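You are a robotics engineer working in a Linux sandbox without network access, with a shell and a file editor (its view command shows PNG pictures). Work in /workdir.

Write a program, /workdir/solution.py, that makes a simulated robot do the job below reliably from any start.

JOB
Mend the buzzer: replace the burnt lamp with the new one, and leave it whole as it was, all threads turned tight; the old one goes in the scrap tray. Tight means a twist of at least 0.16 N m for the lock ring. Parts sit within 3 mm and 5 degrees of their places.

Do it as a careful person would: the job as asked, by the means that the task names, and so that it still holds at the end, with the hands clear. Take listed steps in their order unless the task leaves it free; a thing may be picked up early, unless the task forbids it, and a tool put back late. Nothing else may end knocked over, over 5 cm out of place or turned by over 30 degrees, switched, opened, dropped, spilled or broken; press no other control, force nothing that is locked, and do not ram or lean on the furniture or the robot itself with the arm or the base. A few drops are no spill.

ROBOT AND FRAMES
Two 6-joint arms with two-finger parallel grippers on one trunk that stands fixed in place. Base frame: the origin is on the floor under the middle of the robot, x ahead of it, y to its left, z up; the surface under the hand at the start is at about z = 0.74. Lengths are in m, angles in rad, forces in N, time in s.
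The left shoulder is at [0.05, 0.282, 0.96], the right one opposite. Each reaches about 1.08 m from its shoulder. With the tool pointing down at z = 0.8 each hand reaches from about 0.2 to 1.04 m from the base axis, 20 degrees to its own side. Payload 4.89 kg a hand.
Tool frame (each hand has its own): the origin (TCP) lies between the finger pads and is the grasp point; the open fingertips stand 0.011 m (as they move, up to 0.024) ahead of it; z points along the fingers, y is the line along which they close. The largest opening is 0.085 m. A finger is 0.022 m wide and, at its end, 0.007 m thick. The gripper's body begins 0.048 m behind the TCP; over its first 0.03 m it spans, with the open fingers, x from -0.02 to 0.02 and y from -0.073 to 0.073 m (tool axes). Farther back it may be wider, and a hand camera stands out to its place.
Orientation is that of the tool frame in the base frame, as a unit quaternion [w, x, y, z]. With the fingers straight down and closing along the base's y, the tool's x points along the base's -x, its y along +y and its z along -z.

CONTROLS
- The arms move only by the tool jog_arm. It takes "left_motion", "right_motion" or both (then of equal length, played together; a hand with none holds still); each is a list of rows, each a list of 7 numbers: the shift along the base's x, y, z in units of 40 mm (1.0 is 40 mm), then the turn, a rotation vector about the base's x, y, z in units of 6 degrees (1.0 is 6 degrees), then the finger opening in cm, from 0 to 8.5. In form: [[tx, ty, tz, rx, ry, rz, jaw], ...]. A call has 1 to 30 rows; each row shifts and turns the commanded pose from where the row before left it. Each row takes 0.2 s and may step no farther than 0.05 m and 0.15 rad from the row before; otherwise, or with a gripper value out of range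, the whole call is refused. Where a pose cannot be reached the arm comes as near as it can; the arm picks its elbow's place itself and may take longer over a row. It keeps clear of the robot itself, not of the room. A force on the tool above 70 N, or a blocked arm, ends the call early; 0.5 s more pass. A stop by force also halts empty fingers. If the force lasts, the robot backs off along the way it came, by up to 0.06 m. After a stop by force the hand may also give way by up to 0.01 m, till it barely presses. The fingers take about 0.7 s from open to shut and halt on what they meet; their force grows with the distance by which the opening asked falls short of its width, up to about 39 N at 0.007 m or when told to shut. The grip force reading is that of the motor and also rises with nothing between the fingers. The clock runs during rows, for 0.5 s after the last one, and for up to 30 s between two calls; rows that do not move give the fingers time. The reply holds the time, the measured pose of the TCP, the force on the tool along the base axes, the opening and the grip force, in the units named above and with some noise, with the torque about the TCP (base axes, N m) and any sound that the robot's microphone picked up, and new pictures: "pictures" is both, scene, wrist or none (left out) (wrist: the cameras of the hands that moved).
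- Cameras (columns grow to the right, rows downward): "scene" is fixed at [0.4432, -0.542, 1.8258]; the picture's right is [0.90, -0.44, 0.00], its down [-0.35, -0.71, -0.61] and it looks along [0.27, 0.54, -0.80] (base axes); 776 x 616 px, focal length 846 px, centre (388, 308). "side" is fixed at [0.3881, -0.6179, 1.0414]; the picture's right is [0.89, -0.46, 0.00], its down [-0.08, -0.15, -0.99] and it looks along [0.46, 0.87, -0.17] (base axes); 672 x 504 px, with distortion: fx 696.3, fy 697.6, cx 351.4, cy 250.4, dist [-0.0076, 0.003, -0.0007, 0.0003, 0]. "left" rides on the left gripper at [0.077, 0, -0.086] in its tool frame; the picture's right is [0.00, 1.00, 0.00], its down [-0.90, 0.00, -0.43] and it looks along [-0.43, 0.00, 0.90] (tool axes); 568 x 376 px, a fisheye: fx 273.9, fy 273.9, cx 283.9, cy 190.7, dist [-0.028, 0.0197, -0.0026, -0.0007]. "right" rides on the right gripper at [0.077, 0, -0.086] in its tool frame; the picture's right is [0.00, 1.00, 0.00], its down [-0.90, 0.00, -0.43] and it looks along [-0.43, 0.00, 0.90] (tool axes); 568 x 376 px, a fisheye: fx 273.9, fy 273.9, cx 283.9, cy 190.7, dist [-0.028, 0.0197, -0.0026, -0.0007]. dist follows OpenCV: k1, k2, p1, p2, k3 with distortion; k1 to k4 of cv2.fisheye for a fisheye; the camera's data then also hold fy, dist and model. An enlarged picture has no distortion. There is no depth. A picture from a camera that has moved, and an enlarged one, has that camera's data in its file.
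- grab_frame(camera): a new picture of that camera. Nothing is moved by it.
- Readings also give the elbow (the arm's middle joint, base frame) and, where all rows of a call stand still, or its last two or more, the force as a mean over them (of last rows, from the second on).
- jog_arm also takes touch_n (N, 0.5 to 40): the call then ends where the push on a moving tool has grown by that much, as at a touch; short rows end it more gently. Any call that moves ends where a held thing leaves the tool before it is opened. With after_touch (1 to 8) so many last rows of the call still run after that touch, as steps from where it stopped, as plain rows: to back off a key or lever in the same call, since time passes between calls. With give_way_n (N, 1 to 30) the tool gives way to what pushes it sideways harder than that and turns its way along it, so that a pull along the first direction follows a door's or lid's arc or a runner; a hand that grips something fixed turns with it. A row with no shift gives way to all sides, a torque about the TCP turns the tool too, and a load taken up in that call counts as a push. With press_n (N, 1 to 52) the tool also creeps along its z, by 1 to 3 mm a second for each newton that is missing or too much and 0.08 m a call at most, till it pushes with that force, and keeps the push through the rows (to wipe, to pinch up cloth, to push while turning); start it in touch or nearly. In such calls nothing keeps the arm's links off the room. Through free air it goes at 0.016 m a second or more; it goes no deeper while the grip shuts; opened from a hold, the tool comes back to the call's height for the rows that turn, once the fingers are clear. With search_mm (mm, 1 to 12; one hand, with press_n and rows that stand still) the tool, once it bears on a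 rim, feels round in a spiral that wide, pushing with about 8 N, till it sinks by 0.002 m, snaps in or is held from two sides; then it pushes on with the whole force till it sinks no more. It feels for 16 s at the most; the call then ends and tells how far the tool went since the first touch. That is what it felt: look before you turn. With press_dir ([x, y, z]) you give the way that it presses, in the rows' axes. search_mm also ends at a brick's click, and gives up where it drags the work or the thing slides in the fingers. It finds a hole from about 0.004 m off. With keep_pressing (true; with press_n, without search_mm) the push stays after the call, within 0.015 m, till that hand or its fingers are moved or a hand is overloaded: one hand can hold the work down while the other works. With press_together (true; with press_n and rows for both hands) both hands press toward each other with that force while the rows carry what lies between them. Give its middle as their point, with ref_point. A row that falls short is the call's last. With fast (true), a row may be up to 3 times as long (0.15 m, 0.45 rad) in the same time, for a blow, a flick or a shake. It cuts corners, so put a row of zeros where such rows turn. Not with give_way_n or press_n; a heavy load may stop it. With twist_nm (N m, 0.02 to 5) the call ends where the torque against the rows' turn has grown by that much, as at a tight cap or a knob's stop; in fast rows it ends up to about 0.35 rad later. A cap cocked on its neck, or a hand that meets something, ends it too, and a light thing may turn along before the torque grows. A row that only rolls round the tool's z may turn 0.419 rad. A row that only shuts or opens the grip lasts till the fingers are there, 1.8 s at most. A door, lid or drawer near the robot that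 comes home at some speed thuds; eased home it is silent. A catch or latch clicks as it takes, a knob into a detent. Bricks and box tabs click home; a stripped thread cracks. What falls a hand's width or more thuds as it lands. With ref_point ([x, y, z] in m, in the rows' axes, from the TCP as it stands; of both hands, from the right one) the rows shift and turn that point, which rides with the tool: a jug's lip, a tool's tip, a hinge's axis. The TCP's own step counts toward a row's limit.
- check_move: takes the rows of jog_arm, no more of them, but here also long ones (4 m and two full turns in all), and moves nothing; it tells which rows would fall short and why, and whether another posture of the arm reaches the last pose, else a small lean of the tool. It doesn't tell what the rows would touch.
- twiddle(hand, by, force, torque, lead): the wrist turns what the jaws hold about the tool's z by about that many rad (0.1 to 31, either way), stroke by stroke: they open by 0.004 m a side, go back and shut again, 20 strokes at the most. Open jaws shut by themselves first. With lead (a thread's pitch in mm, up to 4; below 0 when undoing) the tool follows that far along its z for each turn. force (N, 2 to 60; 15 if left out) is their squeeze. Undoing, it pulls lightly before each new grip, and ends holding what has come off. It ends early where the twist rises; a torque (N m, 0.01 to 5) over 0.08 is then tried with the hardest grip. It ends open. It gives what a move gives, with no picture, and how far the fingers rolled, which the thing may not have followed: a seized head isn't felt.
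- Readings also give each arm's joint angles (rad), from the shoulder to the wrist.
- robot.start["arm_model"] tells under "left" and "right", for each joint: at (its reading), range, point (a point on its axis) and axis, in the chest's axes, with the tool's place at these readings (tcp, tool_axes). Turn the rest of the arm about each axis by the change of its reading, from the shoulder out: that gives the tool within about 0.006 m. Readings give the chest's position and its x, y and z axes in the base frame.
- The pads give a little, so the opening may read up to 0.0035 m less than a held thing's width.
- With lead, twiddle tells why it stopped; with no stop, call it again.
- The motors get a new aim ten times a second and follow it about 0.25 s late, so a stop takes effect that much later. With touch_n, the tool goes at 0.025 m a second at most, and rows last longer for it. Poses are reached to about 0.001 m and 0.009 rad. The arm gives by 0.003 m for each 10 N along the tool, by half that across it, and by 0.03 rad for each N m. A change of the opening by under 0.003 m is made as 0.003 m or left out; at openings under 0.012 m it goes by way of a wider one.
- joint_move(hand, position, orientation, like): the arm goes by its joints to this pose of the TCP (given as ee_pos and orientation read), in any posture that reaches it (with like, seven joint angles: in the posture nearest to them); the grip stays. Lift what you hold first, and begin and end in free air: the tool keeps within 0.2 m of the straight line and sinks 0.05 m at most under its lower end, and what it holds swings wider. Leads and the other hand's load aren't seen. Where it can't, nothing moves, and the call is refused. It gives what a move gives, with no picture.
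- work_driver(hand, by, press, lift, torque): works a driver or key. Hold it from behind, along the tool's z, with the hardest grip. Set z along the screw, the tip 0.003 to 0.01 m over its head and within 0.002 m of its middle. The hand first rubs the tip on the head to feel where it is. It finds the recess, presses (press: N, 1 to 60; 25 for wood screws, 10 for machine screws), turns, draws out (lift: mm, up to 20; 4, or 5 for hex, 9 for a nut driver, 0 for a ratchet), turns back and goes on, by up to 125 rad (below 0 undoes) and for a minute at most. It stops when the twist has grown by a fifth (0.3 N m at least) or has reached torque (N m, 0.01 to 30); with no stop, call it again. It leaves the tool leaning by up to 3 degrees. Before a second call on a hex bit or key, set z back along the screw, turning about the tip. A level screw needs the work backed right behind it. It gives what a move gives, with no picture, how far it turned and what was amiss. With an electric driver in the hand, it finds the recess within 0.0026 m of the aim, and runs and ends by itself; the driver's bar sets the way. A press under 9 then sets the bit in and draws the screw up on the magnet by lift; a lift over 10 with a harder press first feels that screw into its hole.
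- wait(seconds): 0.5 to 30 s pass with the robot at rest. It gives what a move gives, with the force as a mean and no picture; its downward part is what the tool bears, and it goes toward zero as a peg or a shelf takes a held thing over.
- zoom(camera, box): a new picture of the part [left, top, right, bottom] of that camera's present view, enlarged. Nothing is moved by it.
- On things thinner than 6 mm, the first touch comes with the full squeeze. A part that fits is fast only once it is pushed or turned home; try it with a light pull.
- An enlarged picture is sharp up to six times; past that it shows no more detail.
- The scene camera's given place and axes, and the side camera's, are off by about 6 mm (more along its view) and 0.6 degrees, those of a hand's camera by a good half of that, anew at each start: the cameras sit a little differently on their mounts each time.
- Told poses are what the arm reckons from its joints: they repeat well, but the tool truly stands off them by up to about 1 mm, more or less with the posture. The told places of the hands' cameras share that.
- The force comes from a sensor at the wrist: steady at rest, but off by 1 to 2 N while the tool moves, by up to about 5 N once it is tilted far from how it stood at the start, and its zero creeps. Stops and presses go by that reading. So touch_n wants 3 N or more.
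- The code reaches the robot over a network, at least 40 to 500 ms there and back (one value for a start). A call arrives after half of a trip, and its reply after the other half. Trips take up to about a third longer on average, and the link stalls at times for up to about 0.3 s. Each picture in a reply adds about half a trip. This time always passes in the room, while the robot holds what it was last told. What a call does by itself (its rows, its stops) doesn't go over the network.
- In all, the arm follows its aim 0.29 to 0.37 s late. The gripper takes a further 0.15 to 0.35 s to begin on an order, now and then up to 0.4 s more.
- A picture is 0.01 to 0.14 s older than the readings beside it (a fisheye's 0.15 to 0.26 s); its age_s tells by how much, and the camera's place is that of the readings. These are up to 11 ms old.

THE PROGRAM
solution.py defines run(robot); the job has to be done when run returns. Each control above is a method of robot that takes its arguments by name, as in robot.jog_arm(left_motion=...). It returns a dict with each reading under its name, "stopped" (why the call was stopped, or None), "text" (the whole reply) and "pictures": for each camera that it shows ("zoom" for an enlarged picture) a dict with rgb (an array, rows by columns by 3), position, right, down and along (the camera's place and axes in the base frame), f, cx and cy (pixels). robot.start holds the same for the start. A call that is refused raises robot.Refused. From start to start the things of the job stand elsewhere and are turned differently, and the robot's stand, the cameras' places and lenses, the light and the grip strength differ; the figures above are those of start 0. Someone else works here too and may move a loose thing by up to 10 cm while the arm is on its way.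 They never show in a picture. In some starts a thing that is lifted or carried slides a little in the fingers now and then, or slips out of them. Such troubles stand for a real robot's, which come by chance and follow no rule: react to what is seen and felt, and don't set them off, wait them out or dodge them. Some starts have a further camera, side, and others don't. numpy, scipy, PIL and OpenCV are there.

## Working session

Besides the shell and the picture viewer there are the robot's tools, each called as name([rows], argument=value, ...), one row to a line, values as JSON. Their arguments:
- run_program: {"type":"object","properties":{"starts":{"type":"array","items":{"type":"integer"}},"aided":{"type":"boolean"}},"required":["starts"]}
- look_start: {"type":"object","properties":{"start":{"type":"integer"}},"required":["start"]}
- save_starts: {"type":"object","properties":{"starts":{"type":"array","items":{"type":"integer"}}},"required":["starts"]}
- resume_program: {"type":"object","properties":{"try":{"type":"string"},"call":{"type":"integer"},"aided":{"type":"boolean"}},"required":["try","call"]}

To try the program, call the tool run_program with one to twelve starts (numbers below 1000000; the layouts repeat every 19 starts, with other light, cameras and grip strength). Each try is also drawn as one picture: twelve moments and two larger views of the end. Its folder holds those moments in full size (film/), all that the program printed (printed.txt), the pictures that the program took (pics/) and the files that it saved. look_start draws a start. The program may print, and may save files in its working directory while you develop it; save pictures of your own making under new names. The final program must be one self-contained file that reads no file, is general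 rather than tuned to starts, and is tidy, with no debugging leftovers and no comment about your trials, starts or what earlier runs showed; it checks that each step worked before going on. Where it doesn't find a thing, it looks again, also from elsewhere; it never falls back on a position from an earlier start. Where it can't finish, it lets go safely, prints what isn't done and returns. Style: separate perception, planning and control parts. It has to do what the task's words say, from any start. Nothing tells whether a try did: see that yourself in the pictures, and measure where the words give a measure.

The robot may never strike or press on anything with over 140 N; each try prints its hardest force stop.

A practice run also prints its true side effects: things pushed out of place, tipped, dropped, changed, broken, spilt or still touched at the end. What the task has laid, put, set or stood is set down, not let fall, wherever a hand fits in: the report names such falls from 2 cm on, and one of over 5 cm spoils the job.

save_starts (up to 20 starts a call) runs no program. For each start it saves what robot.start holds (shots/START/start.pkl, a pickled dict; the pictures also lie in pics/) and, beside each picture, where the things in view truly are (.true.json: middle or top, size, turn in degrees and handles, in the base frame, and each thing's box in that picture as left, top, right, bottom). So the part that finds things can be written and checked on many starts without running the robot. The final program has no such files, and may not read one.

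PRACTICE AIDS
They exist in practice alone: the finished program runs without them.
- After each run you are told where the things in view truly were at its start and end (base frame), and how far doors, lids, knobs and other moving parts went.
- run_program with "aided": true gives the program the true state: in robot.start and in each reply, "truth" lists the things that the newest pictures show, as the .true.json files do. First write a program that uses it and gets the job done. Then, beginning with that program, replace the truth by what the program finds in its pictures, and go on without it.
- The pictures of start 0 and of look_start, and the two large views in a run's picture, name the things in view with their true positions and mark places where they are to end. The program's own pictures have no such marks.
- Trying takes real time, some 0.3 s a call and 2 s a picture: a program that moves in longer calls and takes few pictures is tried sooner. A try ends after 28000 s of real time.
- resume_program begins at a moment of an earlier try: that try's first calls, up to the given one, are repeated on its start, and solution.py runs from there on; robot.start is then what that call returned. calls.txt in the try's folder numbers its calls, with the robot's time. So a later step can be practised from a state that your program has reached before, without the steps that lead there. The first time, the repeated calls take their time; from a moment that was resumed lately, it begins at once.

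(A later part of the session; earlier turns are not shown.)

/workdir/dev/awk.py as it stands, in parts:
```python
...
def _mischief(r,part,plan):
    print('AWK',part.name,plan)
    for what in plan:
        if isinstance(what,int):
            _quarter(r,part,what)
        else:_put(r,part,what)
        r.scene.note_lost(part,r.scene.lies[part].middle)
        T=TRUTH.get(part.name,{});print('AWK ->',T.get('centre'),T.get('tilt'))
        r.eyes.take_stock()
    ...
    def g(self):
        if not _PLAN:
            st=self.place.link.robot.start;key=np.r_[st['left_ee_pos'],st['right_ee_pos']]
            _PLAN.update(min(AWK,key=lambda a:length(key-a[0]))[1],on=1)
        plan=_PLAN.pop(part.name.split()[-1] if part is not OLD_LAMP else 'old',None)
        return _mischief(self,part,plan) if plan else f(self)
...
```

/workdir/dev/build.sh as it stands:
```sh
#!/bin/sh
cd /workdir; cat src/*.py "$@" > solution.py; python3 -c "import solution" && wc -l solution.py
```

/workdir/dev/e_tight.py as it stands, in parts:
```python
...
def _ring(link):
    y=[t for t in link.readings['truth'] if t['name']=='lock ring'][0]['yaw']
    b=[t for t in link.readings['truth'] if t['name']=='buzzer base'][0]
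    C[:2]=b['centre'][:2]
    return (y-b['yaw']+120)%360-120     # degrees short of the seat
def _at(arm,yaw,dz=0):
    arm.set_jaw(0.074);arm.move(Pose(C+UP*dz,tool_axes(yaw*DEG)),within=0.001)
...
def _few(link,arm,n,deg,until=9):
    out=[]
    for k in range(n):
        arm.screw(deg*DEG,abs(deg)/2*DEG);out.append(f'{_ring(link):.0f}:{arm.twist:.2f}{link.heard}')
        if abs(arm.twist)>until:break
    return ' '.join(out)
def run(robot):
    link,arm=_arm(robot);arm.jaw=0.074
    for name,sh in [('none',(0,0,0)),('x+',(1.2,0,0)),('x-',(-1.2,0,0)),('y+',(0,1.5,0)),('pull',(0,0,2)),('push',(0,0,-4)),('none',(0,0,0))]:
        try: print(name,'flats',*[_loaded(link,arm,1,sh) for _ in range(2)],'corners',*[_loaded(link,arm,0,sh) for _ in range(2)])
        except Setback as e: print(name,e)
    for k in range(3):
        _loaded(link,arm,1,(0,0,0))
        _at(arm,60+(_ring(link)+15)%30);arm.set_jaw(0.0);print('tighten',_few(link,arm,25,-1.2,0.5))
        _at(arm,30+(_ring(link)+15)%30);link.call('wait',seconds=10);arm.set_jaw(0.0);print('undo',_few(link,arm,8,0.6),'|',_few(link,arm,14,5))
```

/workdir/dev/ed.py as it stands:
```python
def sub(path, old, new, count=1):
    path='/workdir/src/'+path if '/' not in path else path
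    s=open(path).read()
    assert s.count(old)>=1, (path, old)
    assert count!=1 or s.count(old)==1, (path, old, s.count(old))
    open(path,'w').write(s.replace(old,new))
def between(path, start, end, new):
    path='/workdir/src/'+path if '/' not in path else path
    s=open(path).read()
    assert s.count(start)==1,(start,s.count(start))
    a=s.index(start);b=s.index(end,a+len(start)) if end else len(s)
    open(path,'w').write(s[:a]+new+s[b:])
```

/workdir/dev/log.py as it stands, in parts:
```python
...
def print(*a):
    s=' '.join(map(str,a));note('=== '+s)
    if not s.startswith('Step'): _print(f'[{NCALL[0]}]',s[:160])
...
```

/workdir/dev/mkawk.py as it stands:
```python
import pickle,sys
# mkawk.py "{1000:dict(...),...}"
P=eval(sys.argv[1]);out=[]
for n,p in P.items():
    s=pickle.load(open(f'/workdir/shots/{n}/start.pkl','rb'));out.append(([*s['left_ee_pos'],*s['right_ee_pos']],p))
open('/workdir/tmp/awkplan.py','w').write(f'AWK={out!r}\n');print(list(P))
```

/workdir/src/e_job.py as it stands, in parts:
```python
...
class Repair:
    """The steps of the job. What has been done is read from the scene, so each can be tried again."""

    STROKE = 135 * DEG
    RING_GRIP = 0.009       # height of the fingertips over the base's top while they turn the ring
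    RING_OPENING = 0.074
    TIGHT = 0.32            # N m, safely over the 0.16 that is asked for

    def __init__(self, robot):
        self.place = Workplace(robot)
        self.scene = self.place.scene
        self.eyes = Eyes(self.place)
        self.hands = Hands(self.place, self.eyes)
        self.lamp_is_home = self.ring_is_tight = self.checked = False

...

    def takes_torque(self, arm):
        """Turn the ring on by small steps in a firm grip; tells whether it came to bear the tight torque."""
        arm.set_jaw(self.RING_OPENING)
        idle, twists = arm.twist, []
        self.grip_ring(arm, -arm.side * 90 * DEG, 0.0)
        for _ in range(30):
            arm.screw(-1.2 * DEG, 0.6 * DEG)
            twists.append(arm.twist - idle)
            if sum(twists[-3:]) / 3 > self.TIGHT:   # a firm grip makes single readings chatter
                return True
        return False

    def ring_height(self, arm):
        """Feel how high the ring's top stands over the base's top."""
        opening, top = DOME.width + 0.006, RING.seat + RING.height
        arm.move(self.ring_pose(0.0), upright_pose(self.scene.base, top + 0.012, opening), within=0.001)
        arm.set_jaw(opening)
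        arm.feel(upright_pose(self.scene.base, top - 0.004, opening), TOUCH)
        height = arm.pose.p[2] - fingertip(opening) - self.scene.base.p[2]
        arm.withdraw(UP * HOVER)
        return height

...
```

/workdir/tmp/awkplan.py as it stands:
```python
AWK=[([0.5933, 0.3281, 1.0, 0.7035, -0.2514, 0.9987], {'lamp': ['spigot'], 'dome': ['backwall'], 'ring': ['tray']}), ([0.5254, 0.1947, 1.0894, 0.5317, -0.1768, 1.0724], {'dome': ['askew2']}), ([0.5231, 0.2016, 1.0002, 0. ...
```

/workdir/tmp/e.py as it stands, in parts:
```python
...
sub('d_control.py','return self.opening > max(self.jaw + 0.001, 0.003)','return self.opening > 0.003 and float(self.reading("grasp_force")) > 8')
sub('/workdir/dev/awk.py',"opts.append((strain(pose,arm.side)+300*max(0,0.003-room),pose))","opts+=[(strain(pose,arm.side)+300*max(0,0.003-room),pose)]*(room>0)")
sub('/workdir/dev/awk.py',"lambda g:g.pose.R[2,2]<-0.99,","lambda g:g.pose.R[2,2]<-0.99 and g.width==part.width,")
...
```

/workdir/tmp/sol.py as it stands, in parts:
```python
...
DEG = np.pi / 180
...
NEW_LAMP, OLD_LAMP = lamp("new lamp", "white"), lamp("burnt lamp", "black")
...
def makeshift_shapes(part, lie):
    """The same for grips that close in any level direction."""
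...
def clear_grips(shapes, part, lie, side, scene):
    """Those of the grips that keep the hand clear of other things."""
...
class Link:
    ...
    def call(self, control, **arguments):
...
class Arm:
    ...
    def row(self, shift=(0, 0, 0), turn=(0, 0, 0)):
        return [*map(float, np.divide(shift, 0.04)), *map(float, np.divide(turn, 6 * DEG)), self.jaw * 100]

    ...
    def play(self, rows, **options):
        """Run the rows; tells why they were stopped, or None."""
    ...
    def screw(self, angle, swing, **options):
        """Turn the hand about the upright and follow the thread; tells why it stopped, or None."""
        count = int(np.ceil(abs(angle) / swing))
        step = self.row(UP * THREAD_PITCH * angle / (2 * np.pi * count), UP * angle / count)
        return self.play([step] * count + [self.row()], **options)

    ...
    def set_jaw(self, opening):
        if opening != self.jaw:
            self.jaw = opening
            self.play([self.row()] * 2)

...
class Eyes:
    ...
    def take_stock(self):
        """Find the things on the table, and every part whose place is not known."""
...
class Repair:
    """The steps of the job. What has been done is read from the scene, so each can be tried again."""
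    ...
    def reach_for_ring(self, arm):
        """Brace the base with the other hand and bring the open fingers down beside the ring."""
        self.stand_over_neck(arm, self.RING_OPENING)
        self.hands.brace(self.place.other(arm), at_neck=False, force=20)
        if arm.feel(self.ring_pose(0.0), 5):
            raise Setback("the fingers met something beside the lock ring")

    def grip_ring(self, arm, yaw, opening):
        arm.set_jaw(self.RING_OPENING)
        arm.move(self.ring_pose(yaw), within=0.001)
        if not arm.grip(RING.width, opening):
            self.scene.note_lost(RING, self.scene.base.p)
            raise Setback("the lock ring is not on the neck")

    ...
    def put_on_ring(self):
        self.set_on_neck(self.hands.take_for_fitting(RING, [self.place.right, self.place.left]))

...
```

resume_program(try="030_start2005", call=92, aided=true)

```text
start 2005: the program ran to its end; ended at 1239 s after 409 calls; force stops 0; side effects: buzz base is still touched; buzz ring is still touched; picture: runs/036_start2005/film.png
truly, at the start (base frame, m): red dome middle [0.735, 0.05, 0.811], turned -90.0 degrees; new lamp middle [0.643, -0.11, 0.747], turned -101.0 degrees; lock ring middle [0.735, 0.05, 0.79], turned -90.0 degrees; buzz scrap top [0.649, 0.229, 0.744], turned -118.0 degrees; lamp holder middle [0.602, -0.048, 0.748], turned -81.0 degrees; scrap tray middle [0.649, 0.229, 0.754], turned -118.0 degrees; buzzer base middle [0.735, 0.05, 0.768], turned -90.0 degrees
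truly, at the end (base frame, m): red dome middle [0.733, 0.049, 0.811], turned -92.0 degrees; new lamp middle [0.643, -0.11, 0.747], turned -101.0 degrees; lock ring middle [0.733, 0.049, 0.79], turned -69.0 degrees; buzz scrap top [0.649, 0.229, 0.744], turned -118.0 degrees; buzzer base middle [0.733, 0.049, 0.768], turned -92.0 degrees; scrap tray middle [0.649, 0.229, 0.754], turned -118.0 degrees; lamp holder middle [0.602, -0.048, 0.748], turned -81.0 degrees; leaflet middle [0.956, 0.104, 0.873], turned -83.0 degrees
none flats 3/F3 -39/F3 corners -38/F4 -39/F3
x+ flats -40/F5 -39/F2 corners -38/F4 -39/F2
x- flats -41/F5 -40/F4 corners -40/F4 -39/F6
y+ flats -40/F5 -39/F6 corners -38/F6 -39/F5
pull flats -40/F4 -41/F7 corners -38/F5 -39/F4
push flats -38/F11 -37/F11 corners -38/F11 -37/F8
none flats -39/F4 -38/F4 corners -40/F4 -38/F4
tighten -39:0.10 -40:0.12 -41:0.19 -42:0.19 -43:0.24 -44:0.29 -45:0.23 -46:0.36 -47:0.42 -48:0.43 -49:0.52
undo -49:-0.18 -49:-0.21 -48:-0.24 -48:-0.42 -47:-0.41 -46:-0.28 -45:-0.19 -45:-0.25 | -40:-0.19 -35:-0.05 -29:-0.06 -24:-0.07 -19:-0.05 -14:-0.06 -10:-0.03 -4:-0.04 1:-0.06 6:-0.05 11:-0.05 16:-0.06 21:-0.05 26:-0.06
tighten -40:0.10 -41:0.18 -42:0.20 -44:0.24 -45:0.26 -46:0.24 -47:0.34 -48:0.31 -49:0.44 -50:0.51
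undo -50:-0.03 -49:-0.25 -49:-0.46 -48:-0.43 -48:-0.20 -47:-0.18 -47:-0.30 -46:-0.34 | -41:-0.18 -35:-0.07 -30:-0.07 -26:-0.06 -21:-0.06 -15:-0.05 -10:-0.08 -5:-0.05 0:-0.04 5:-0.07 10:-0.04 15:-0.02 20:-0.04 25:-0.05
tighten -39:0.10 -40:0.14 -41:0.18 -42:0.16 -43:0.21 -44:0.28 -45:0.24 -46:0.34 -48:0.40 -48:0.43 -49:0.49 -51:0.46 -51:0.39 -51:0.40 -52:0.48 -52:0.72
undo -52:-0.61 -52:-0.49 -51:-0.44 -51:-0.33 -51:-0.54 -50:-0.53 -50:-0.32 -49:-0.31 | -43:-0.25 -38:-0.13 -33:-0.06 -28:-0.04 -23:-0.04 -18:-0.03 -13:-0.03 -8:-0.06 -2:-0.04 3:-0.06 8:-0.05 13:-0.05 18:-0.04 23:-0.03
```

```bash
cd /workdir; grep -n "Step: put the burnt" -B2 -A1 runs/030_start2005/trace.txt | cut -c1-160; python3 - <<'E'
s=open('/workdir/dev/e_tight.py').read()
s=s[:s.index('def run(robot):')]+'''
def _z(link): return [t for t in link.readings['truth'] if t['name']=='lock ring'][0]['centre'][2]
def run(robot):
    robot.start.setdefault('pictures',{})
    for c in('left','right'):robot.start['pictures'].update(robot.grab_frame(camera=c)['pictures'])
    r=Repair(robot);r.scene.fitted={OLD_LAMP};r.eyes.take_stock();r.put_on_ring()
    arm,link=r.place.right,r.place.link
    r.reach_for_ring(arm);link.call('grab_frame',camera='right');arm.play([arm.row()])
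    print('start',_ring(link),_z(link))
    for k in range(13):
        r.grip_ring(arm,135*DEG,0.056);s=arm.screw(-135*DEG,0.14,twist_nm=0.1)
        print(f'{_ring(link):.0f}/z{_z(link)}/T{arm.twist}{link.heard}',end=' ')
        if s:print('STOP',135*k+135-arm.yaw/DEG);break
    a0=_ring(link)
    for k in range(3):
        _at(arm,60+(_ring(link)+15)%30);arm.set_jaw(0.0);print('tighten',_few(link,arm,20,-1.2,0.5))
        _at(arm,30+(_ring(link)+15)%30);arm.set_jaw(0.0);print('undo',_few(link,arm,10,1.2),'|',_few(link,arm,10,6),_z(link))
        for j in range(3):
            _at(arm,120+(_ring(link)+15*j)%30);arm.set_jaw(0.056);s=arm.screw(-125*DEG,0.14,twist_nm=0.1);print(_ring(link),bool(s),_z(link),end='; ')
            if j<2:_at(arm,0);arm.set_jaw(0.0);arm.screw(80*DEG,0.2)
'''
open('/workdir/dev/e_tight.py','w').write(s)
E
dev/build.sh dev/e_tight.py
```

```text
140-163 take_off_dome/park/lay_down/check_loose/close_up/close_up pic#26
141-    match_near red dome pics[26] q=0.61 at [0.4807 0.0396 0.7607] tilt=0 head=0 vs believed [-0.2 -0.3 -0.2] 0.0deg (0.2s)
142:=== Step: put the burnt lamp in the tray
143-165 t=387.1 scrap_lamp/pull_lamp/stand_over_neck/make_room/go_home/travel/try_travel/move R p=[0.5496, -0.3607, 1.0199] yaw=-0 lean=0 F=[0.5, 0.1, 0.2] Tz=-
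2202 solution.py
```

resume_program(try="030_start2005", call=165, aided=true)

```text
start 2005: the program ran to its end; ended at 1206 s after 366 calls; force stops 0; side effects: buzz base is still touched; buzz ring is still touched; picture: runs/037_start2005/film.png
truly, at the start (base frame, m): red dome middle [0.735, 0.05, 0.811], turned -90.0 degrees; new lamp middle [0.643, -0.11, 0.747], turned -101.0 degrees; lock ring middle [0.735, 0.05, 0.79], turned -90.0 degrees; buzz scrap top [0.649, 0.229, 0.744], turned -118.0 degrees; lamp holder middle [0.602, -0.048, 0.748], turned -81.0 degrees; scrap tray middle [0.649, 0.229, 0.754], turned -118.0 degrees; buzzer base middle [0.735, 0.05, 0.768], turned -90.0 degrees
truly, at the end (base frame, m): red dome middle [0.481, 0.04, 0.761], turned -88.0 degrees; new lamp middle [0.643, -0.11, 0.747], turned -101.0 degrees; lock ring middle [0.735, 0.05, 0.79], turned -69.0 degrees; burnt lamp middle [0.735, 0.05, 0.804], turned -90.0 degrees; buzz scrap top [0.649, 0.229, 0.744], turned -118.0 degrees; buzzer base middle [0.735, 0.05, 0.768], turned -90.0 degrees; scrap tray middle [0.649, 0.229, 0.754], turned -118.0 degrees; lamp holder middle [0.602, -0.048, 0.748], turned -81.0 degrees; leaflet middle [0.956, 0.104, 0.873], turned -83.0 degrees
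start -1.0 0.796
224/z0.795/T0.03 89/z0.794/T0.04 -45/z0.793/T0.03 180/z0.793/T0.02 45/z0.792/T0.02 -90/z0.791/T0.04 135/z0.79/T0.02 18/z0.79/T-0.15 STOP 1062.1679265234704
tighten 18:0.12 16:0.15 15:0.15 14:0.17 13:0.17 11:0.20 11:0.20 9:0.23 8:0.24 7:0.25 6:0.28 5:0.29 4:0.29 2:0.30 1:0.28 0:0.30 -1:0.29 -2:0.74
undo -1:-0.30 0:-0.31 1:-0.31 2:-0.31 4:-0.32 5:-0.30 6:-0.30 7:-0.27 8:-0.28 9:-0.25 | 16:-0.18 22:-0.11 28:-0.06 34:-0.09 40:-0.07 46:-0.04 52:-0.05 58:-0.06 64:-0.06 70:-0.07 0.79
20.0 True 0.79; 18.0 True 0.79; 21.0 True 0.79; tighten 20:0.10 19:0.11 18:0.13 16:0.14 15:0.15 14:0.17 13:0.17 12:0.18 11:0.20 9:0.23 8:0.24 7:0.25 6:0.25 5:0.26 3:0.28 3:0.28 1:0.27 0:0.28 -1:0.29 -2:0.65
undo -1:-0.30 0:-0.31 1:-0.32 2:-0.31 4:-0.31 5:-0.30 6:-0.28 8:-0.28 9:-0.24 10:-0.23 | 16:-0.17 22:-0.14 28:-0.04 34:-0.06 40:-0.06 46:-0.08 52:-0.06 58:-0.07 64:-0.04 70:-0.07 0.79
18.0 True 0.79; 21.0 True 0.79; 20.0 True 0.79; tighten 19:0.10 17:0.12 16:0.13 15:0.15 13:0.16 13:0.17 12:0.04 10:0.19 9:0.22 8:0.22 7:0.25 6:0.25 5:0.25 3:0.25 2:0.28 1:0.28 0:0.27 -1:0.29 -2:0.47 -2:0.93
undo -1:-0.31 0:-0.32 1:-0.30 2:-0.32 4:-0.31 5:-0.30 6:-0.29 7:-0.27 9:-0.26 10:-0.24 | 16:-0.19 22:-0.10 28:-0.05 34:-0.06 40:-0.05 46:-0.07 52:-0.06 58:-0.04 64:-0.05 70:-0.06 0.79
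19.0 True 0.79; 18.0 True 0.79; 21.0 True 0.79;
```

```bash
cd /workdir; python3 - <<'E'
import sys;sys.path.insert(0,'dev')
from ed import *
between('e_job.py','    def takes_torque(self, arm):','    def ring_height(self, arm):','''    def takes_torque(self, arm):
        """Turn the ring on by small steps in a firm grip; tells whether it came to bear the tight torque."""
        arm.set_jaw(self.RING_OPENING)
        idle = arm.twist
        self.grip_ring(arm, -arm.side * 90 * DEG, 0.0)
        for _ in range(60):
            arm.screw(-0.8 * DEG, 0.4 * DEG)
            if arm.twist - idle > self.TIGHT:
                print(f"The lock ring bears a twist of {arm.twist - idle:.2f} N m.")
                return True
        return False

''')
sub('e_job.py','TIGHT = 0.32 ','TIGHT = 0.4  ')
E
cat >> dev/awk.py <<'E'
_g0=grips;_SKEW={}
def grips(part,lie,side,scene,for_fitting):
    if part in _SKEW and for_fitting:
        sk=_SKEW[part]
        def shapes(p,l):return [s for s in makeshift_shapes(p,l) if abs(abs(s[0][:,1]@l.axis)-np.sin(sk*DEG))<0.04]
        return sorted(clear_grips(shapes,part,lie,side,scene),key=lambda g:g.cost)
    return _g0(part,lie,side,scene,for_fitting)
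_f0=follow
def follow(*a):
    _SKEW.clear();return _f0(*a)
E
python3 - <<'E'
import sys;sys.path.insert(0,'/workdir/dev')
from ed import *
sub('/workdir/dev/awk.py','''        if isinstance(what,int):''','''        if str(what).startswith('skew'):
            _SKEW[part]=int(what[4:]);continue
        if isinstance(what,int):''')
E
python3 dev/mkawk.py "{1015:dict(dome=['baseedge']),1022:dict(lamp=['skew20']),1023:dict(lamp=['skew30'],dome=[96,'skew30']),1024:dict(lamp=['skew40'],ring=[90,'skew20']),1025:dict(lamp=['skew50'],dome=[96,'skew50']),1026:dict(lamp=['skew60']),1027:dict(lamp=['skew70'],dome=[96,'skew70']),1028:dict(lamp=['skew80'],ring=[90,'skew60']),1029:dict(lamp=['baseedge']),1030:dict(lamp=['neckedge']),1031:dict(lamp=['holderedge'],dome=['baseedge']),1032:dict(lamp=['rim'],ring=['baseedge'])}"; dev/build.sh dev/log.py tmp/awkplan.py dev/awk.py
```

```text
[1015, 1022, 1023, 1024, 1025, 1026, 1027, 1028, 1029, 1030, 1031, 1032]
2290 solution.py
```

run_program(starts=[1015,1022,1023,1024,1025,1026,1027,1028,1029,1030,1031,1032], aided=true)

```text
start 1015: the program ran to its end; ended at 1027 s after 412 calls; force stops 0; side effects: none; picture: runs/038_start1015/film.png
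truly, at the start (base frame, m): red dome middle [0.785, 0.05, 0.811], turned -90.0 degrees; new lamp middle [0.579, -0.147, 0.747], turned 92.0 degrees; lock ring middle [0.785, 0.05, 0.79], turned -90.0 degrees; buzz scrap top [0.82, 0.274, 0.744], turned -62.0 degrees; lamp holder middle [0.765, -0.15, 0.748], turned -90.0 degrees; scrap tray middle [0.82, 0.274, 0.754], turned -62.0 degrees
truly, at the end (base frame, m): red dome middle [0.785, 0.05, 0.811], turned -75.0 degrees; new lamp middle [0.785, 0.05, 0.804], turned -90.0 degrees; lock ring middle [0.785, 0.05, 0.79], turned 135.0 degrees; burnt lamp middle [0.803, 0.257, 0.752], turned 117.0 degrees; buzz scrap top [0.82, 0.274, 0.744], turned -62.0 degrees; scrap tray middle [0.82, 0.274, 0.754], turned -62.0 degrees; lamp holder middle [0.765, -0.15, 0.748], turned -90.0 degrees
[225] AWK red dome ['baseedge']
[242] AWK -> [0.659, 0.1, 0.761] 180
[387] The lock ring bears a twist of 0.47 N m.
[412] The buzzer is mended.
calls 412 pics 61 cpu 28 t 1026.9

start 1022: the program ran to its end; ended at 854 s after 417 calls; force stops 0; side effects: none; picture: runs/038_start1022/film.png
truly, at the start (base frame, m): red dome middle [0.735, 0.0, 0.811], turned -90.0 degrees; new lamp middle [0.6, -0.201, 0.747], turned 92.0 degrees; lock ring middle [0.735, 0.0, 0.79], turned -90.0 degrees; buzz scrap top [0.729, 0.229, 0.744], turned -113.0 degrees; lamp holder middle [0.715, -0.2, 0.748], turned -90.0 degrees; scrap tray middle [0.729, 0.229, 0.754], turned -113.0 degrees; buzzer base middle [0.735, 0.0, 0.768], turned -90.0 degrees
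truly, at the end (base frame, m): red dome middle [0.735, 0.0, 0.811], turned -89.0 degrees; new lamp middle [0.735, 0.0, 0.804], turned -81.0 degrees; lock ring middle [0.735, 0.0, 0.789], turned 126.0 degrees; burnt lamp middle [0.713, 0.23, 0.752], turned -120.0 degrees; buzz scrap top [0.729, 0.229, 0.744], turned -113.0 degrees; scrap tray middle [0.729, 0.229, 0.754], turned -113.0 degrees; lamp holder middle [0.715, -0.2, 0.748], turned -90.0 degrees
[142] Setback: the lock ring slipped out of the fingers
[216] AWK new lamp ['skew20']
[229] Setback: the fingers missed the new lamp
[392] The lock ring bears a twist of 0.42 N m.
[417] The buzzer is mended.
calls 417 pics 64 cpu 27 t 854.3

start 1023: the program ran to its end; ended at 1183 s after 488 calls; force stops 0; side effects: none; picture: runs/038_start1023/film.png
truly, at the start (base frame, m): red dome middle [0.785, 0.05, 0.811], turned -90.0 degrees; new lamp middle [0.827, -0.25, 0.747], turned 90.0 degrees; lock ring middle [0.785, 0.05, 0.79], turned -90.0 degrees; buzz scrap top [0.807, 0.249, 0.744], turned -105.0 degrees; lamp holder middle [0.765, -0.15, 0.748], turned -90.0 degrees; buzzer base middle [0.785, 0.05, 0.768], turned -90.0 degrees; scrap tray middle [0.807, 0.249, 0.754], turned -105.0 degrees
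truly, at the end (base frame, m): red dome middle [0.785, 0.05, 0.811], turned -132.0 degrees; new lamp middle [0.785, 0.05, 0.804], turned 91.0 degrees; lock ring middle [0.785, 0.05, 0.789], turned -132.0 degrees; burnt lamp middle [0.794, 0.251, 0.752], turned -89.0 degrees; buzz scrap top [0.807, 0.249, 0.744], turned -105.0 degrees; scrap tray middle [0.807, 0.249, 0.754], turned -105.0 degrees; lamp holder middle [0.765, -0.15, 0.748], turned -90.0 degrees
[192] AWK new lamp ['skew30']
[206] Setback: the fingers missed the new lamp
[243] Setback: the new lamp is not where it was
[303] AWK red dome [96, 'skew30']
[318] AWK -> [0.55, -0.137, 0.763] 96
[464] The lock ring bears a twist of 0.57 N m.
[488] The buzzer is mended.
calls 488 pics 79 cpu 37 t 1182.7

start 1024: the program ran to its end; ended at 1020 s after 487 calls; force stops 0; side effects: none; picture: runs/038_start1024/film.png
truly, at the start (base frame, m): red dome middle [0.785, -0.05, 0.811], turned -90.0 degrees; new lamp middle [0.826, -0.211, 0.747], turned 147.0 degrees; lock ring middle [0.785, -0.05, 0.79], turned -90.0 degrees; buzz scrap top [0.715, 0.178, 0.744], turned -87.0 degrees; scrap tray middle [0.715, 0.178, 0.754], turned -87.0 degrees; lamp holder middle [0.765, -0.25, 0.748], turned -90.0 degrees; buzzer base middle [0.785, -0.05, 0.768], turned -90.0 degrees
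truly, at the end (base frame, m): red dome middle [0.784, -0.05, 0.811], turned -90.0 degrees; new lamp middle [0.784, -0.051, 0.804], turned -80.0 degrees; lock ring middle [0.784, -0.051, 0.789], turned 94.0 degrees; burnt lamp middle [0.7, 0.178, 0.752], turned 89.0 degrees; buzz scrap top [0.715, 0.178, 0.744], turned -87.0 degrees; lamp holder middle [0.765, -0.25, 0.748], turned -90.0 degrees; scrap tray middle [0.715, 0.178, 0.754], turned -87.0 degrees
[187] AWK new lamp ['skew40']
[200] Setback: the fingers missed the new lamp
[293] AWK lock ring [90, 'skew20']
[308] AWK -> [0.53, -0.01, 0.769] 90
[462] The lock ring bears a twist of 0.44 N m.
[487] The buzzer is mended.
calls 487 pics 74 cpu 39 t 1020.2

start 1025: the program ran to its end; ended at 1355 s after 727 calls; force stops 0; side effects: none; picture: runs/038_start1025/film.png
truly, at the start (base frame, m): red dome middle [0.735, -0.05, 0.811], turned -90.0 degrees; new lamp middle [0.575, -0.214, 0.747], turned 173.0 degrees; lock ring middle [0.735, -0.05, 0.79], turned -90.0 degrees; buzz scrap top [0.764, 0.157, 0.744], turned -122.0 degrees; scrap tray middle [0.764, 0.157, 0.754], turned -122.0 degrees; lamp holder middle [0.617, -0.243, 0.748], turned -84.0 degrees; buzzer base middle [0.735, -0.05, 0.768], turned -90.0 degrees
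truly, at the end (base frame, m): red dome middle [0.6, 0.079, 0.761], turned -90.0 degrees; new lamp middle [0.575, -0.214, 0.747], turned 173.0 degrees; lock ring middle [0.581, -0.051, 0.748], turned -90.0 degrees; burnt lamp middle [0.759, 0.153, 0.752], turned 58.0 degrees; buzz scrap top [0.765, 0.157, 0.744], turned -122.0 degrees; lamp holder middle [0.617, -0.243, 0.748], turned -84.0 degrees; scrap tray middle [0.765, 0.157, 0.754], turned -122.0 degrees; buzzer base middle [0.735, -0.05, 0.768], turned -90.0 degrees
[192] AWK new lamp ['skew50']
[198] Setback: no hand can get at the new lamp
[225] Setback: no hand can get at the new lamp
[325] Setback: no hand can get at the new lamp
[425] Setback: no hand can get at the new lamp
[525] Setback: no hand can get at the new lamp
[625] Setback: no hand can get at the new lamp
[725] Setback: no hand can get at the new lamp
[727] Not done: put the burnt lamp in the tray; put the new lamp in; press the new lamp home; put the dome on; put the lock ring on; turn the lock ring tight; check t
calls 727 pics 190 cpu 155 t 1354.5

start 1026: the program ran to its end; ended at 889 s after 383 calls; force stops 0; side effects: none; picture: runs/038_start1026/film.png
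truly, at the start (base frame, m): red dome middle [0.785, 0.0, 0.811], turned -90.0 degrees; new lamp middle [0.849, -0.123, 0.747], turned -22.0 degrees; lock ring middle [0.785, 0.0, 0.79], turned -90.0 degrees; buzz scrap top [0.75, 0.25, 0.744], turned -101.0 degrees; lamp holder middle [0.765, -0.2, 0.748], turned -90.0 degrees; buzzer base middle [0.785, 0.0, 0.768], turned -90.0 degrees; scrap tray middle [0.75, 0.25, 0.754], turned -101.0 degrees
truly, at the end (base frame, m): red dome middle [0.785, 0.0, 0.811], turned -90.0 degrees; new lamp middle [0.785, 0.0, 0.804], turned -100.0 degrees; lock ring middle [0.785, 0.0, 0.789], turned 95.0 degrees; burnt lamp middle [0.728, 0.251, 0.752], turned 89.0 degrees; buzz scrap top [0.749, 0.25, 0.744], turned -101.0 degrees; scrap tray middle [0.749, 0.25, 0.754], turned -101.0 degrees; lamp holder middle [0.765, -0.2, 0.748], turned -90.0 degrees
[188] AWK new lamp ['skew60']
[359] The lock ring bears a twist of 0.44 N m.
[383] The buzzer is mended.
calls 383 pics 53 cpu 24 t 889.0

start 1027: the program ran to its end; ended at 1172 s after 503 calls; force stops 0; side effects: none; picture: runs/038_start1027/film.png
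truly, at the start (base frame, m): red dome middle [0.735, -0.05, 0.811], turned -90.0 degrees; new lamp middle [0.842, -0.113, 0.747], turned -164.0 degrees; lock ring middle [0.735, -0.05, 0.79], turned -90.0 degrees; buzz scrap top [0.744, 0.149, 0.744], turned -63.0 degrees; lamp holder middle [0.715, -0.25, 0.748], turned -90.0 degrees; scrap tray middle [0.744, 0.149, 0.754], turned -63.0 degrees; buzzer base middle [0.735, -0.05, 0.768], turned -90.0 degrees
truly, at the end (base frame, m): red dome middle [0.734, -0.049, 0.811], turned -23.0 degrees; new lamp middle [0.734, -0.05, 0.804], turned -100.0 degrees; lock ring middle [0.734, -0.05, 0.789], turned 95.0 degrees; burnt lamp middle [0.729, 0.149, 0.752], turned -60.0 degrees; buzz scrap top [0.744, 0.149, 0.744], turned -63.0 degrees; lamp holder middle [0.715, -0.25, 0.748], turned -90.0 degrees; scrap tray middle [0.744, 0.149, 0.754], turned -63.0 degrees; buzzer base middle [0.734, -0.05, 0.768], turned -91.0 degrees
[186] AWK new lamp ['skew70']
[199] Setback: the fingers missed the new lamp
[274] AWK red dome [96, 'skew70']
[291] AWK -> [0.501, 0.139, 0.763] 96
[327] Setback: the fingers missed the red dome
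[478] The lock ring bears a twist of 0.46 N m.
[503] The buzzer is mended.
calls 503 pics 78 cpu 42 t 1171.5

start 1028: the program ran to its end; ended at 1404 s after 612 calls; force stops 0; side effects: none; picture: runs/038_start1028/film.png
truly, at the start (base frame, m): red dome middle [0.735, 0.0, 0.811], turned -90.0 degrees; new lamp middle [0.618, 0.058, 0.747], turned 51.0 degrees; lock ring middle [0.735, 0.0, 0.79], turned -90.0 degrees; buzz scrap top [0.744, 0.198, 0.744], turned -104.0 degrees; scrap tray middle [0.744, 0.198, 0.754], turned -104.0 degrees; lamp holder middle [0.715, -0.2, 0.748], turned -90.0 degrees; buzzer base middle [0.735, 0.0, 0.768], turned -90.0 degrees
truly, at the end (base frame, m): red dome middle [0.734, 0.0, 0.811], turned -90.0 degrees; new lamp middle [0.734, 0.0, 0.804], turned -56.0 degrees; lock ring middle [0.734, 0.0, 0.789], turned -147.0 degrees; burnt lamp middle [0.741, 0.198, 0.752], turned 90.0 degrees; buzz scrap top [0.744, 0.198, 0.744], turned -104.0 degrees; lamp holder middle [0.715, -0.2, 0.748], turned -90.0 degrees; scrap tray middle [0.744, 0.198, 0.754], turned -104.0 degrees
[196] AWK new lamp ['skew80']
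[207] Setback: the fingers missed the new lamp
[284] AWK lock ring [90, 'skew60']
[299] AWK -> [0.49, -0.118, 0.77] 90
[333] Setback: the fingers missed the lock ring
[410] Setback: the lock ring is not to be found
[588] The lock ring bears a twist of 0.41 N m.
[612] The buzzer is mended.
calls 612 pics 111 cpu 204 t 1403.5

start 1029: the program ran to its end; ended at 866 s after 402 calls; force stops 0; side effects: none; picture: runs/038_start1029/film.png
truly, at the start (base frame, m): red dome middle [0.735, 0.0, 0.811], turned -90.0 degrees; new lamp middle [0.761, -0.264, 0.747], turned 1.0 degrees; lock ring middle [0.735, 0.0, 0.79], turned -90.0 degrees; buzz scrap top [0.625, 0.206, 0.744], turned -70.0 degrees; scrap tray middle [0.625, 0.206, 0.754], turned -70.0 degrees; lamp holder middle [0.715, -0.2, 0.748], turned -90.0 degrees; buzzer base middle [0.735, 0.0, 0.768], turned -90.0 degrees; leaflet middle [0.96, -0.128, 0.873], turned -79.0 degrees
truly, at the end (base frame, m): red dome middle [0.734, 0.0, 0.811], turned -90.0 degrees; new lamp middle [0.735, 0.0, 0.804], turned 9.0 degrees; lock ring middle [0.735, 0.0, 0.789], turned -131.0 degrees; burnt lamp middle [0.607, 0.197, 0.752], turned 119.0 degrees; buzz scrap top [0.625, 0.206, 0.744], turned -70.0 degrees; scrap tray middle [0.625, 0.206, 0.754], turned -70.0 degrees; lamp holder middle [0.715, -0.2, 0.748], turned -90.0 degrees
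[194] AWK new lamp ['baseedge']
[212] AWK -> [0.611, 0.064, 0.748] 90
[378] The lock ring bears a twist of 0.56 N m.
[402] The buzzer is mended.
calls 402 pics 59 cpu 28 t 865.6

start 1030: the program ran to its end; ended at 865 s after 409 calls; force stops 0; side effects: none; picture: runs/038_start1030/film.png
truly, at the start (base frame, m): red dome middle [0.785, 0.0, 0.811], turned -90.0 degrees; new lamp middle [0.874, -0.011, 0.747], turned 82.0 degrees; lock ring middle [0.785, 0.0, 0.79], turned -90.0 degrees; buzz scrap top [0.829, 0.174, 0.744], turned -96.0 degrees; lamp holder middle [0.765, -0.2, 0.748], turned -90.0 degrees; scrap tray middle [0.829, 0.174, 0.754], turned -96.0 degrees; buzzer base middle [0.785, 0.0, 0.768], turned -90.0 degrees
truly, at the end (base frame, m): red dome middle [0.785, 0.0, 0.811], turned -86.0 degrees; new lamp middle [0.784, 0.0, 0.804], turned 174.0 degrees; lock ring middle [0.784, 0.0, 0.789], turned 95.0 degrees; burnt lamp middle [0.826, 0.172, 0.752], turned 150.0 degrees; buzz scrap top [0.829, 0.174, 0.744], turned -96.0 degrees; lamp holder middle [0.765, -0.2, 0.748], turned -90.0 degrees; scrap tray middle [0.829, 0.174, 0.754], turned -96.0 degrees
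[188] AWK new lamp ['neckedge']
[188] Setback: no hand can get at the new lamp
[223] Setback: the new lamp is not where it was
[384] The lock ring bears a twist of 0.43 N m.
[409] The buzzer is mended.
calls 409 pics 65 cpu 35 t 865.2

start 1031: the program ran to its end; ended at 1989 s after 968 calls; force stops 0; side effects: none; picture: runs/038_start1031/film.png
truly, at the start (base frame, m): red dome middle [0.735, -0.05, 0.811], turned -90.0 degrees; new lamp middle [0.6, -0.086, 0.747], turned 76.0 degrees; lock ring middle [0.735, -0.05, 0.79], turned -90.0 degrees; buzz scrap top [0.635, 0.165, 0.744], turned -68.0 degrees; scrap tray middle [0.635, 0.165, 0.754], turned -68.0 degrees; lamp holder middle [0.715, -0.25, 0.748], turned -90.0 degrees; buzzer base middle [0.735, -0.05, 0.768], turned -90.0 degrees
truly, at the end (base frame, m): red dome middle [0.651, -0.109, 0.762], turned 0.0 degrees; new lamp middle [0.735, -0.05, 0.804], turned -83.0 degrees; lock ring middle [0.551, 0.01, 0.748], turned 135.0 degrees; burnt lamp middle [0.624, 0.15, 0.751], turned 121.0 degrees; buzz scrap top [0.635, 0.165, 0.744], turned -68.0 degrees; lamp holder middle [0.715, -0.25, 0.748], turned -90.0 degrees; scrap tray middle [0.635, 0.165, 0.754], turned -68.0 degrees; buzzer base middle [0.735, -0.05, 0.768], turned -90.0 degrees
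[186] AWK new lamp ['holderedge']
[203] AWK -> [0.679, -0.249, 0.754] 123
[273] AWK red dome ['baseedge']
[288] AWK -> [0.651, -0.09, 0.762] 96
[319] Setback: the fingers missed the red dome
[353] Setback: the fingers missed the red dome
[465] Setback: the fingers missed the red dome
[571] Setback: the fingers missed the red dome
[683] Setback: the fingers missed the red dome
[857] Setback: the fingers missed the red dome
[963] Setback: the fingers missed the red dome
[968] Not done: put the burnt lamp in the tray; put the dome on; put the lock ring on; turn the lock ring tight; check the work and clear the hands
calls 968 pics 227 cpu 369 t 1989.4

start 1032: the program ran to its end; ended at 943 s after 447 calls; force stops 0; side effects: none; picture: runs/038_start1032/film.png
truly, at the start (base frame, m): red dome middle [0.785, -0.05, 0.811], turned -90.0 degrees; new lamp middle [0.885, -0.184, 0.747], turned -127.0 degrees; lock ring middle [0.785, -0.05, 0.79], turned -90.0 degrees; buzz scrap top [0.87, 0.172, 0.744], turned -120.0 degrees; lamp holder middle [0.765, -0.25, 0.748], turned -90.0 degrees; scrap tray middle [0.87, 0.172, 0.754], turned -120.0 degrees; buzzer base middle [0.785, -0.05, 0.768], turned -90.0 degrees
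truly, at the end (base frame, m): red dome middle [0.785, -0.05, 0.811], turned -89.0 degrees; new lamp middle [0.785, -0.051, 0.804], turned -81.0 degrees; lock ring middle [0.785, -0.051, 0.789], turned 137.0 degrees; burnt lamp middle [0.868, 0.171, 0.752], turned 150.0 degrees; buzz scrap top [0.87, 0.172, 0.744], turned -120.0 degrees; lamp holder middle [0.765, -0.25, 0.748], turned -90.0 degrees
[188] AWK new lamp ['rim']
[211] Setback: AWK no place
[286] AWK lock ring ['baseedge']
[301] AWK -> [0.7, -0.019, 0.77] 90
[423] The lock ring bears a twist of 0.41 N m.
[447] The buzzer is mended.
calls 447 pics 66 cpu 29 t 942.9
```

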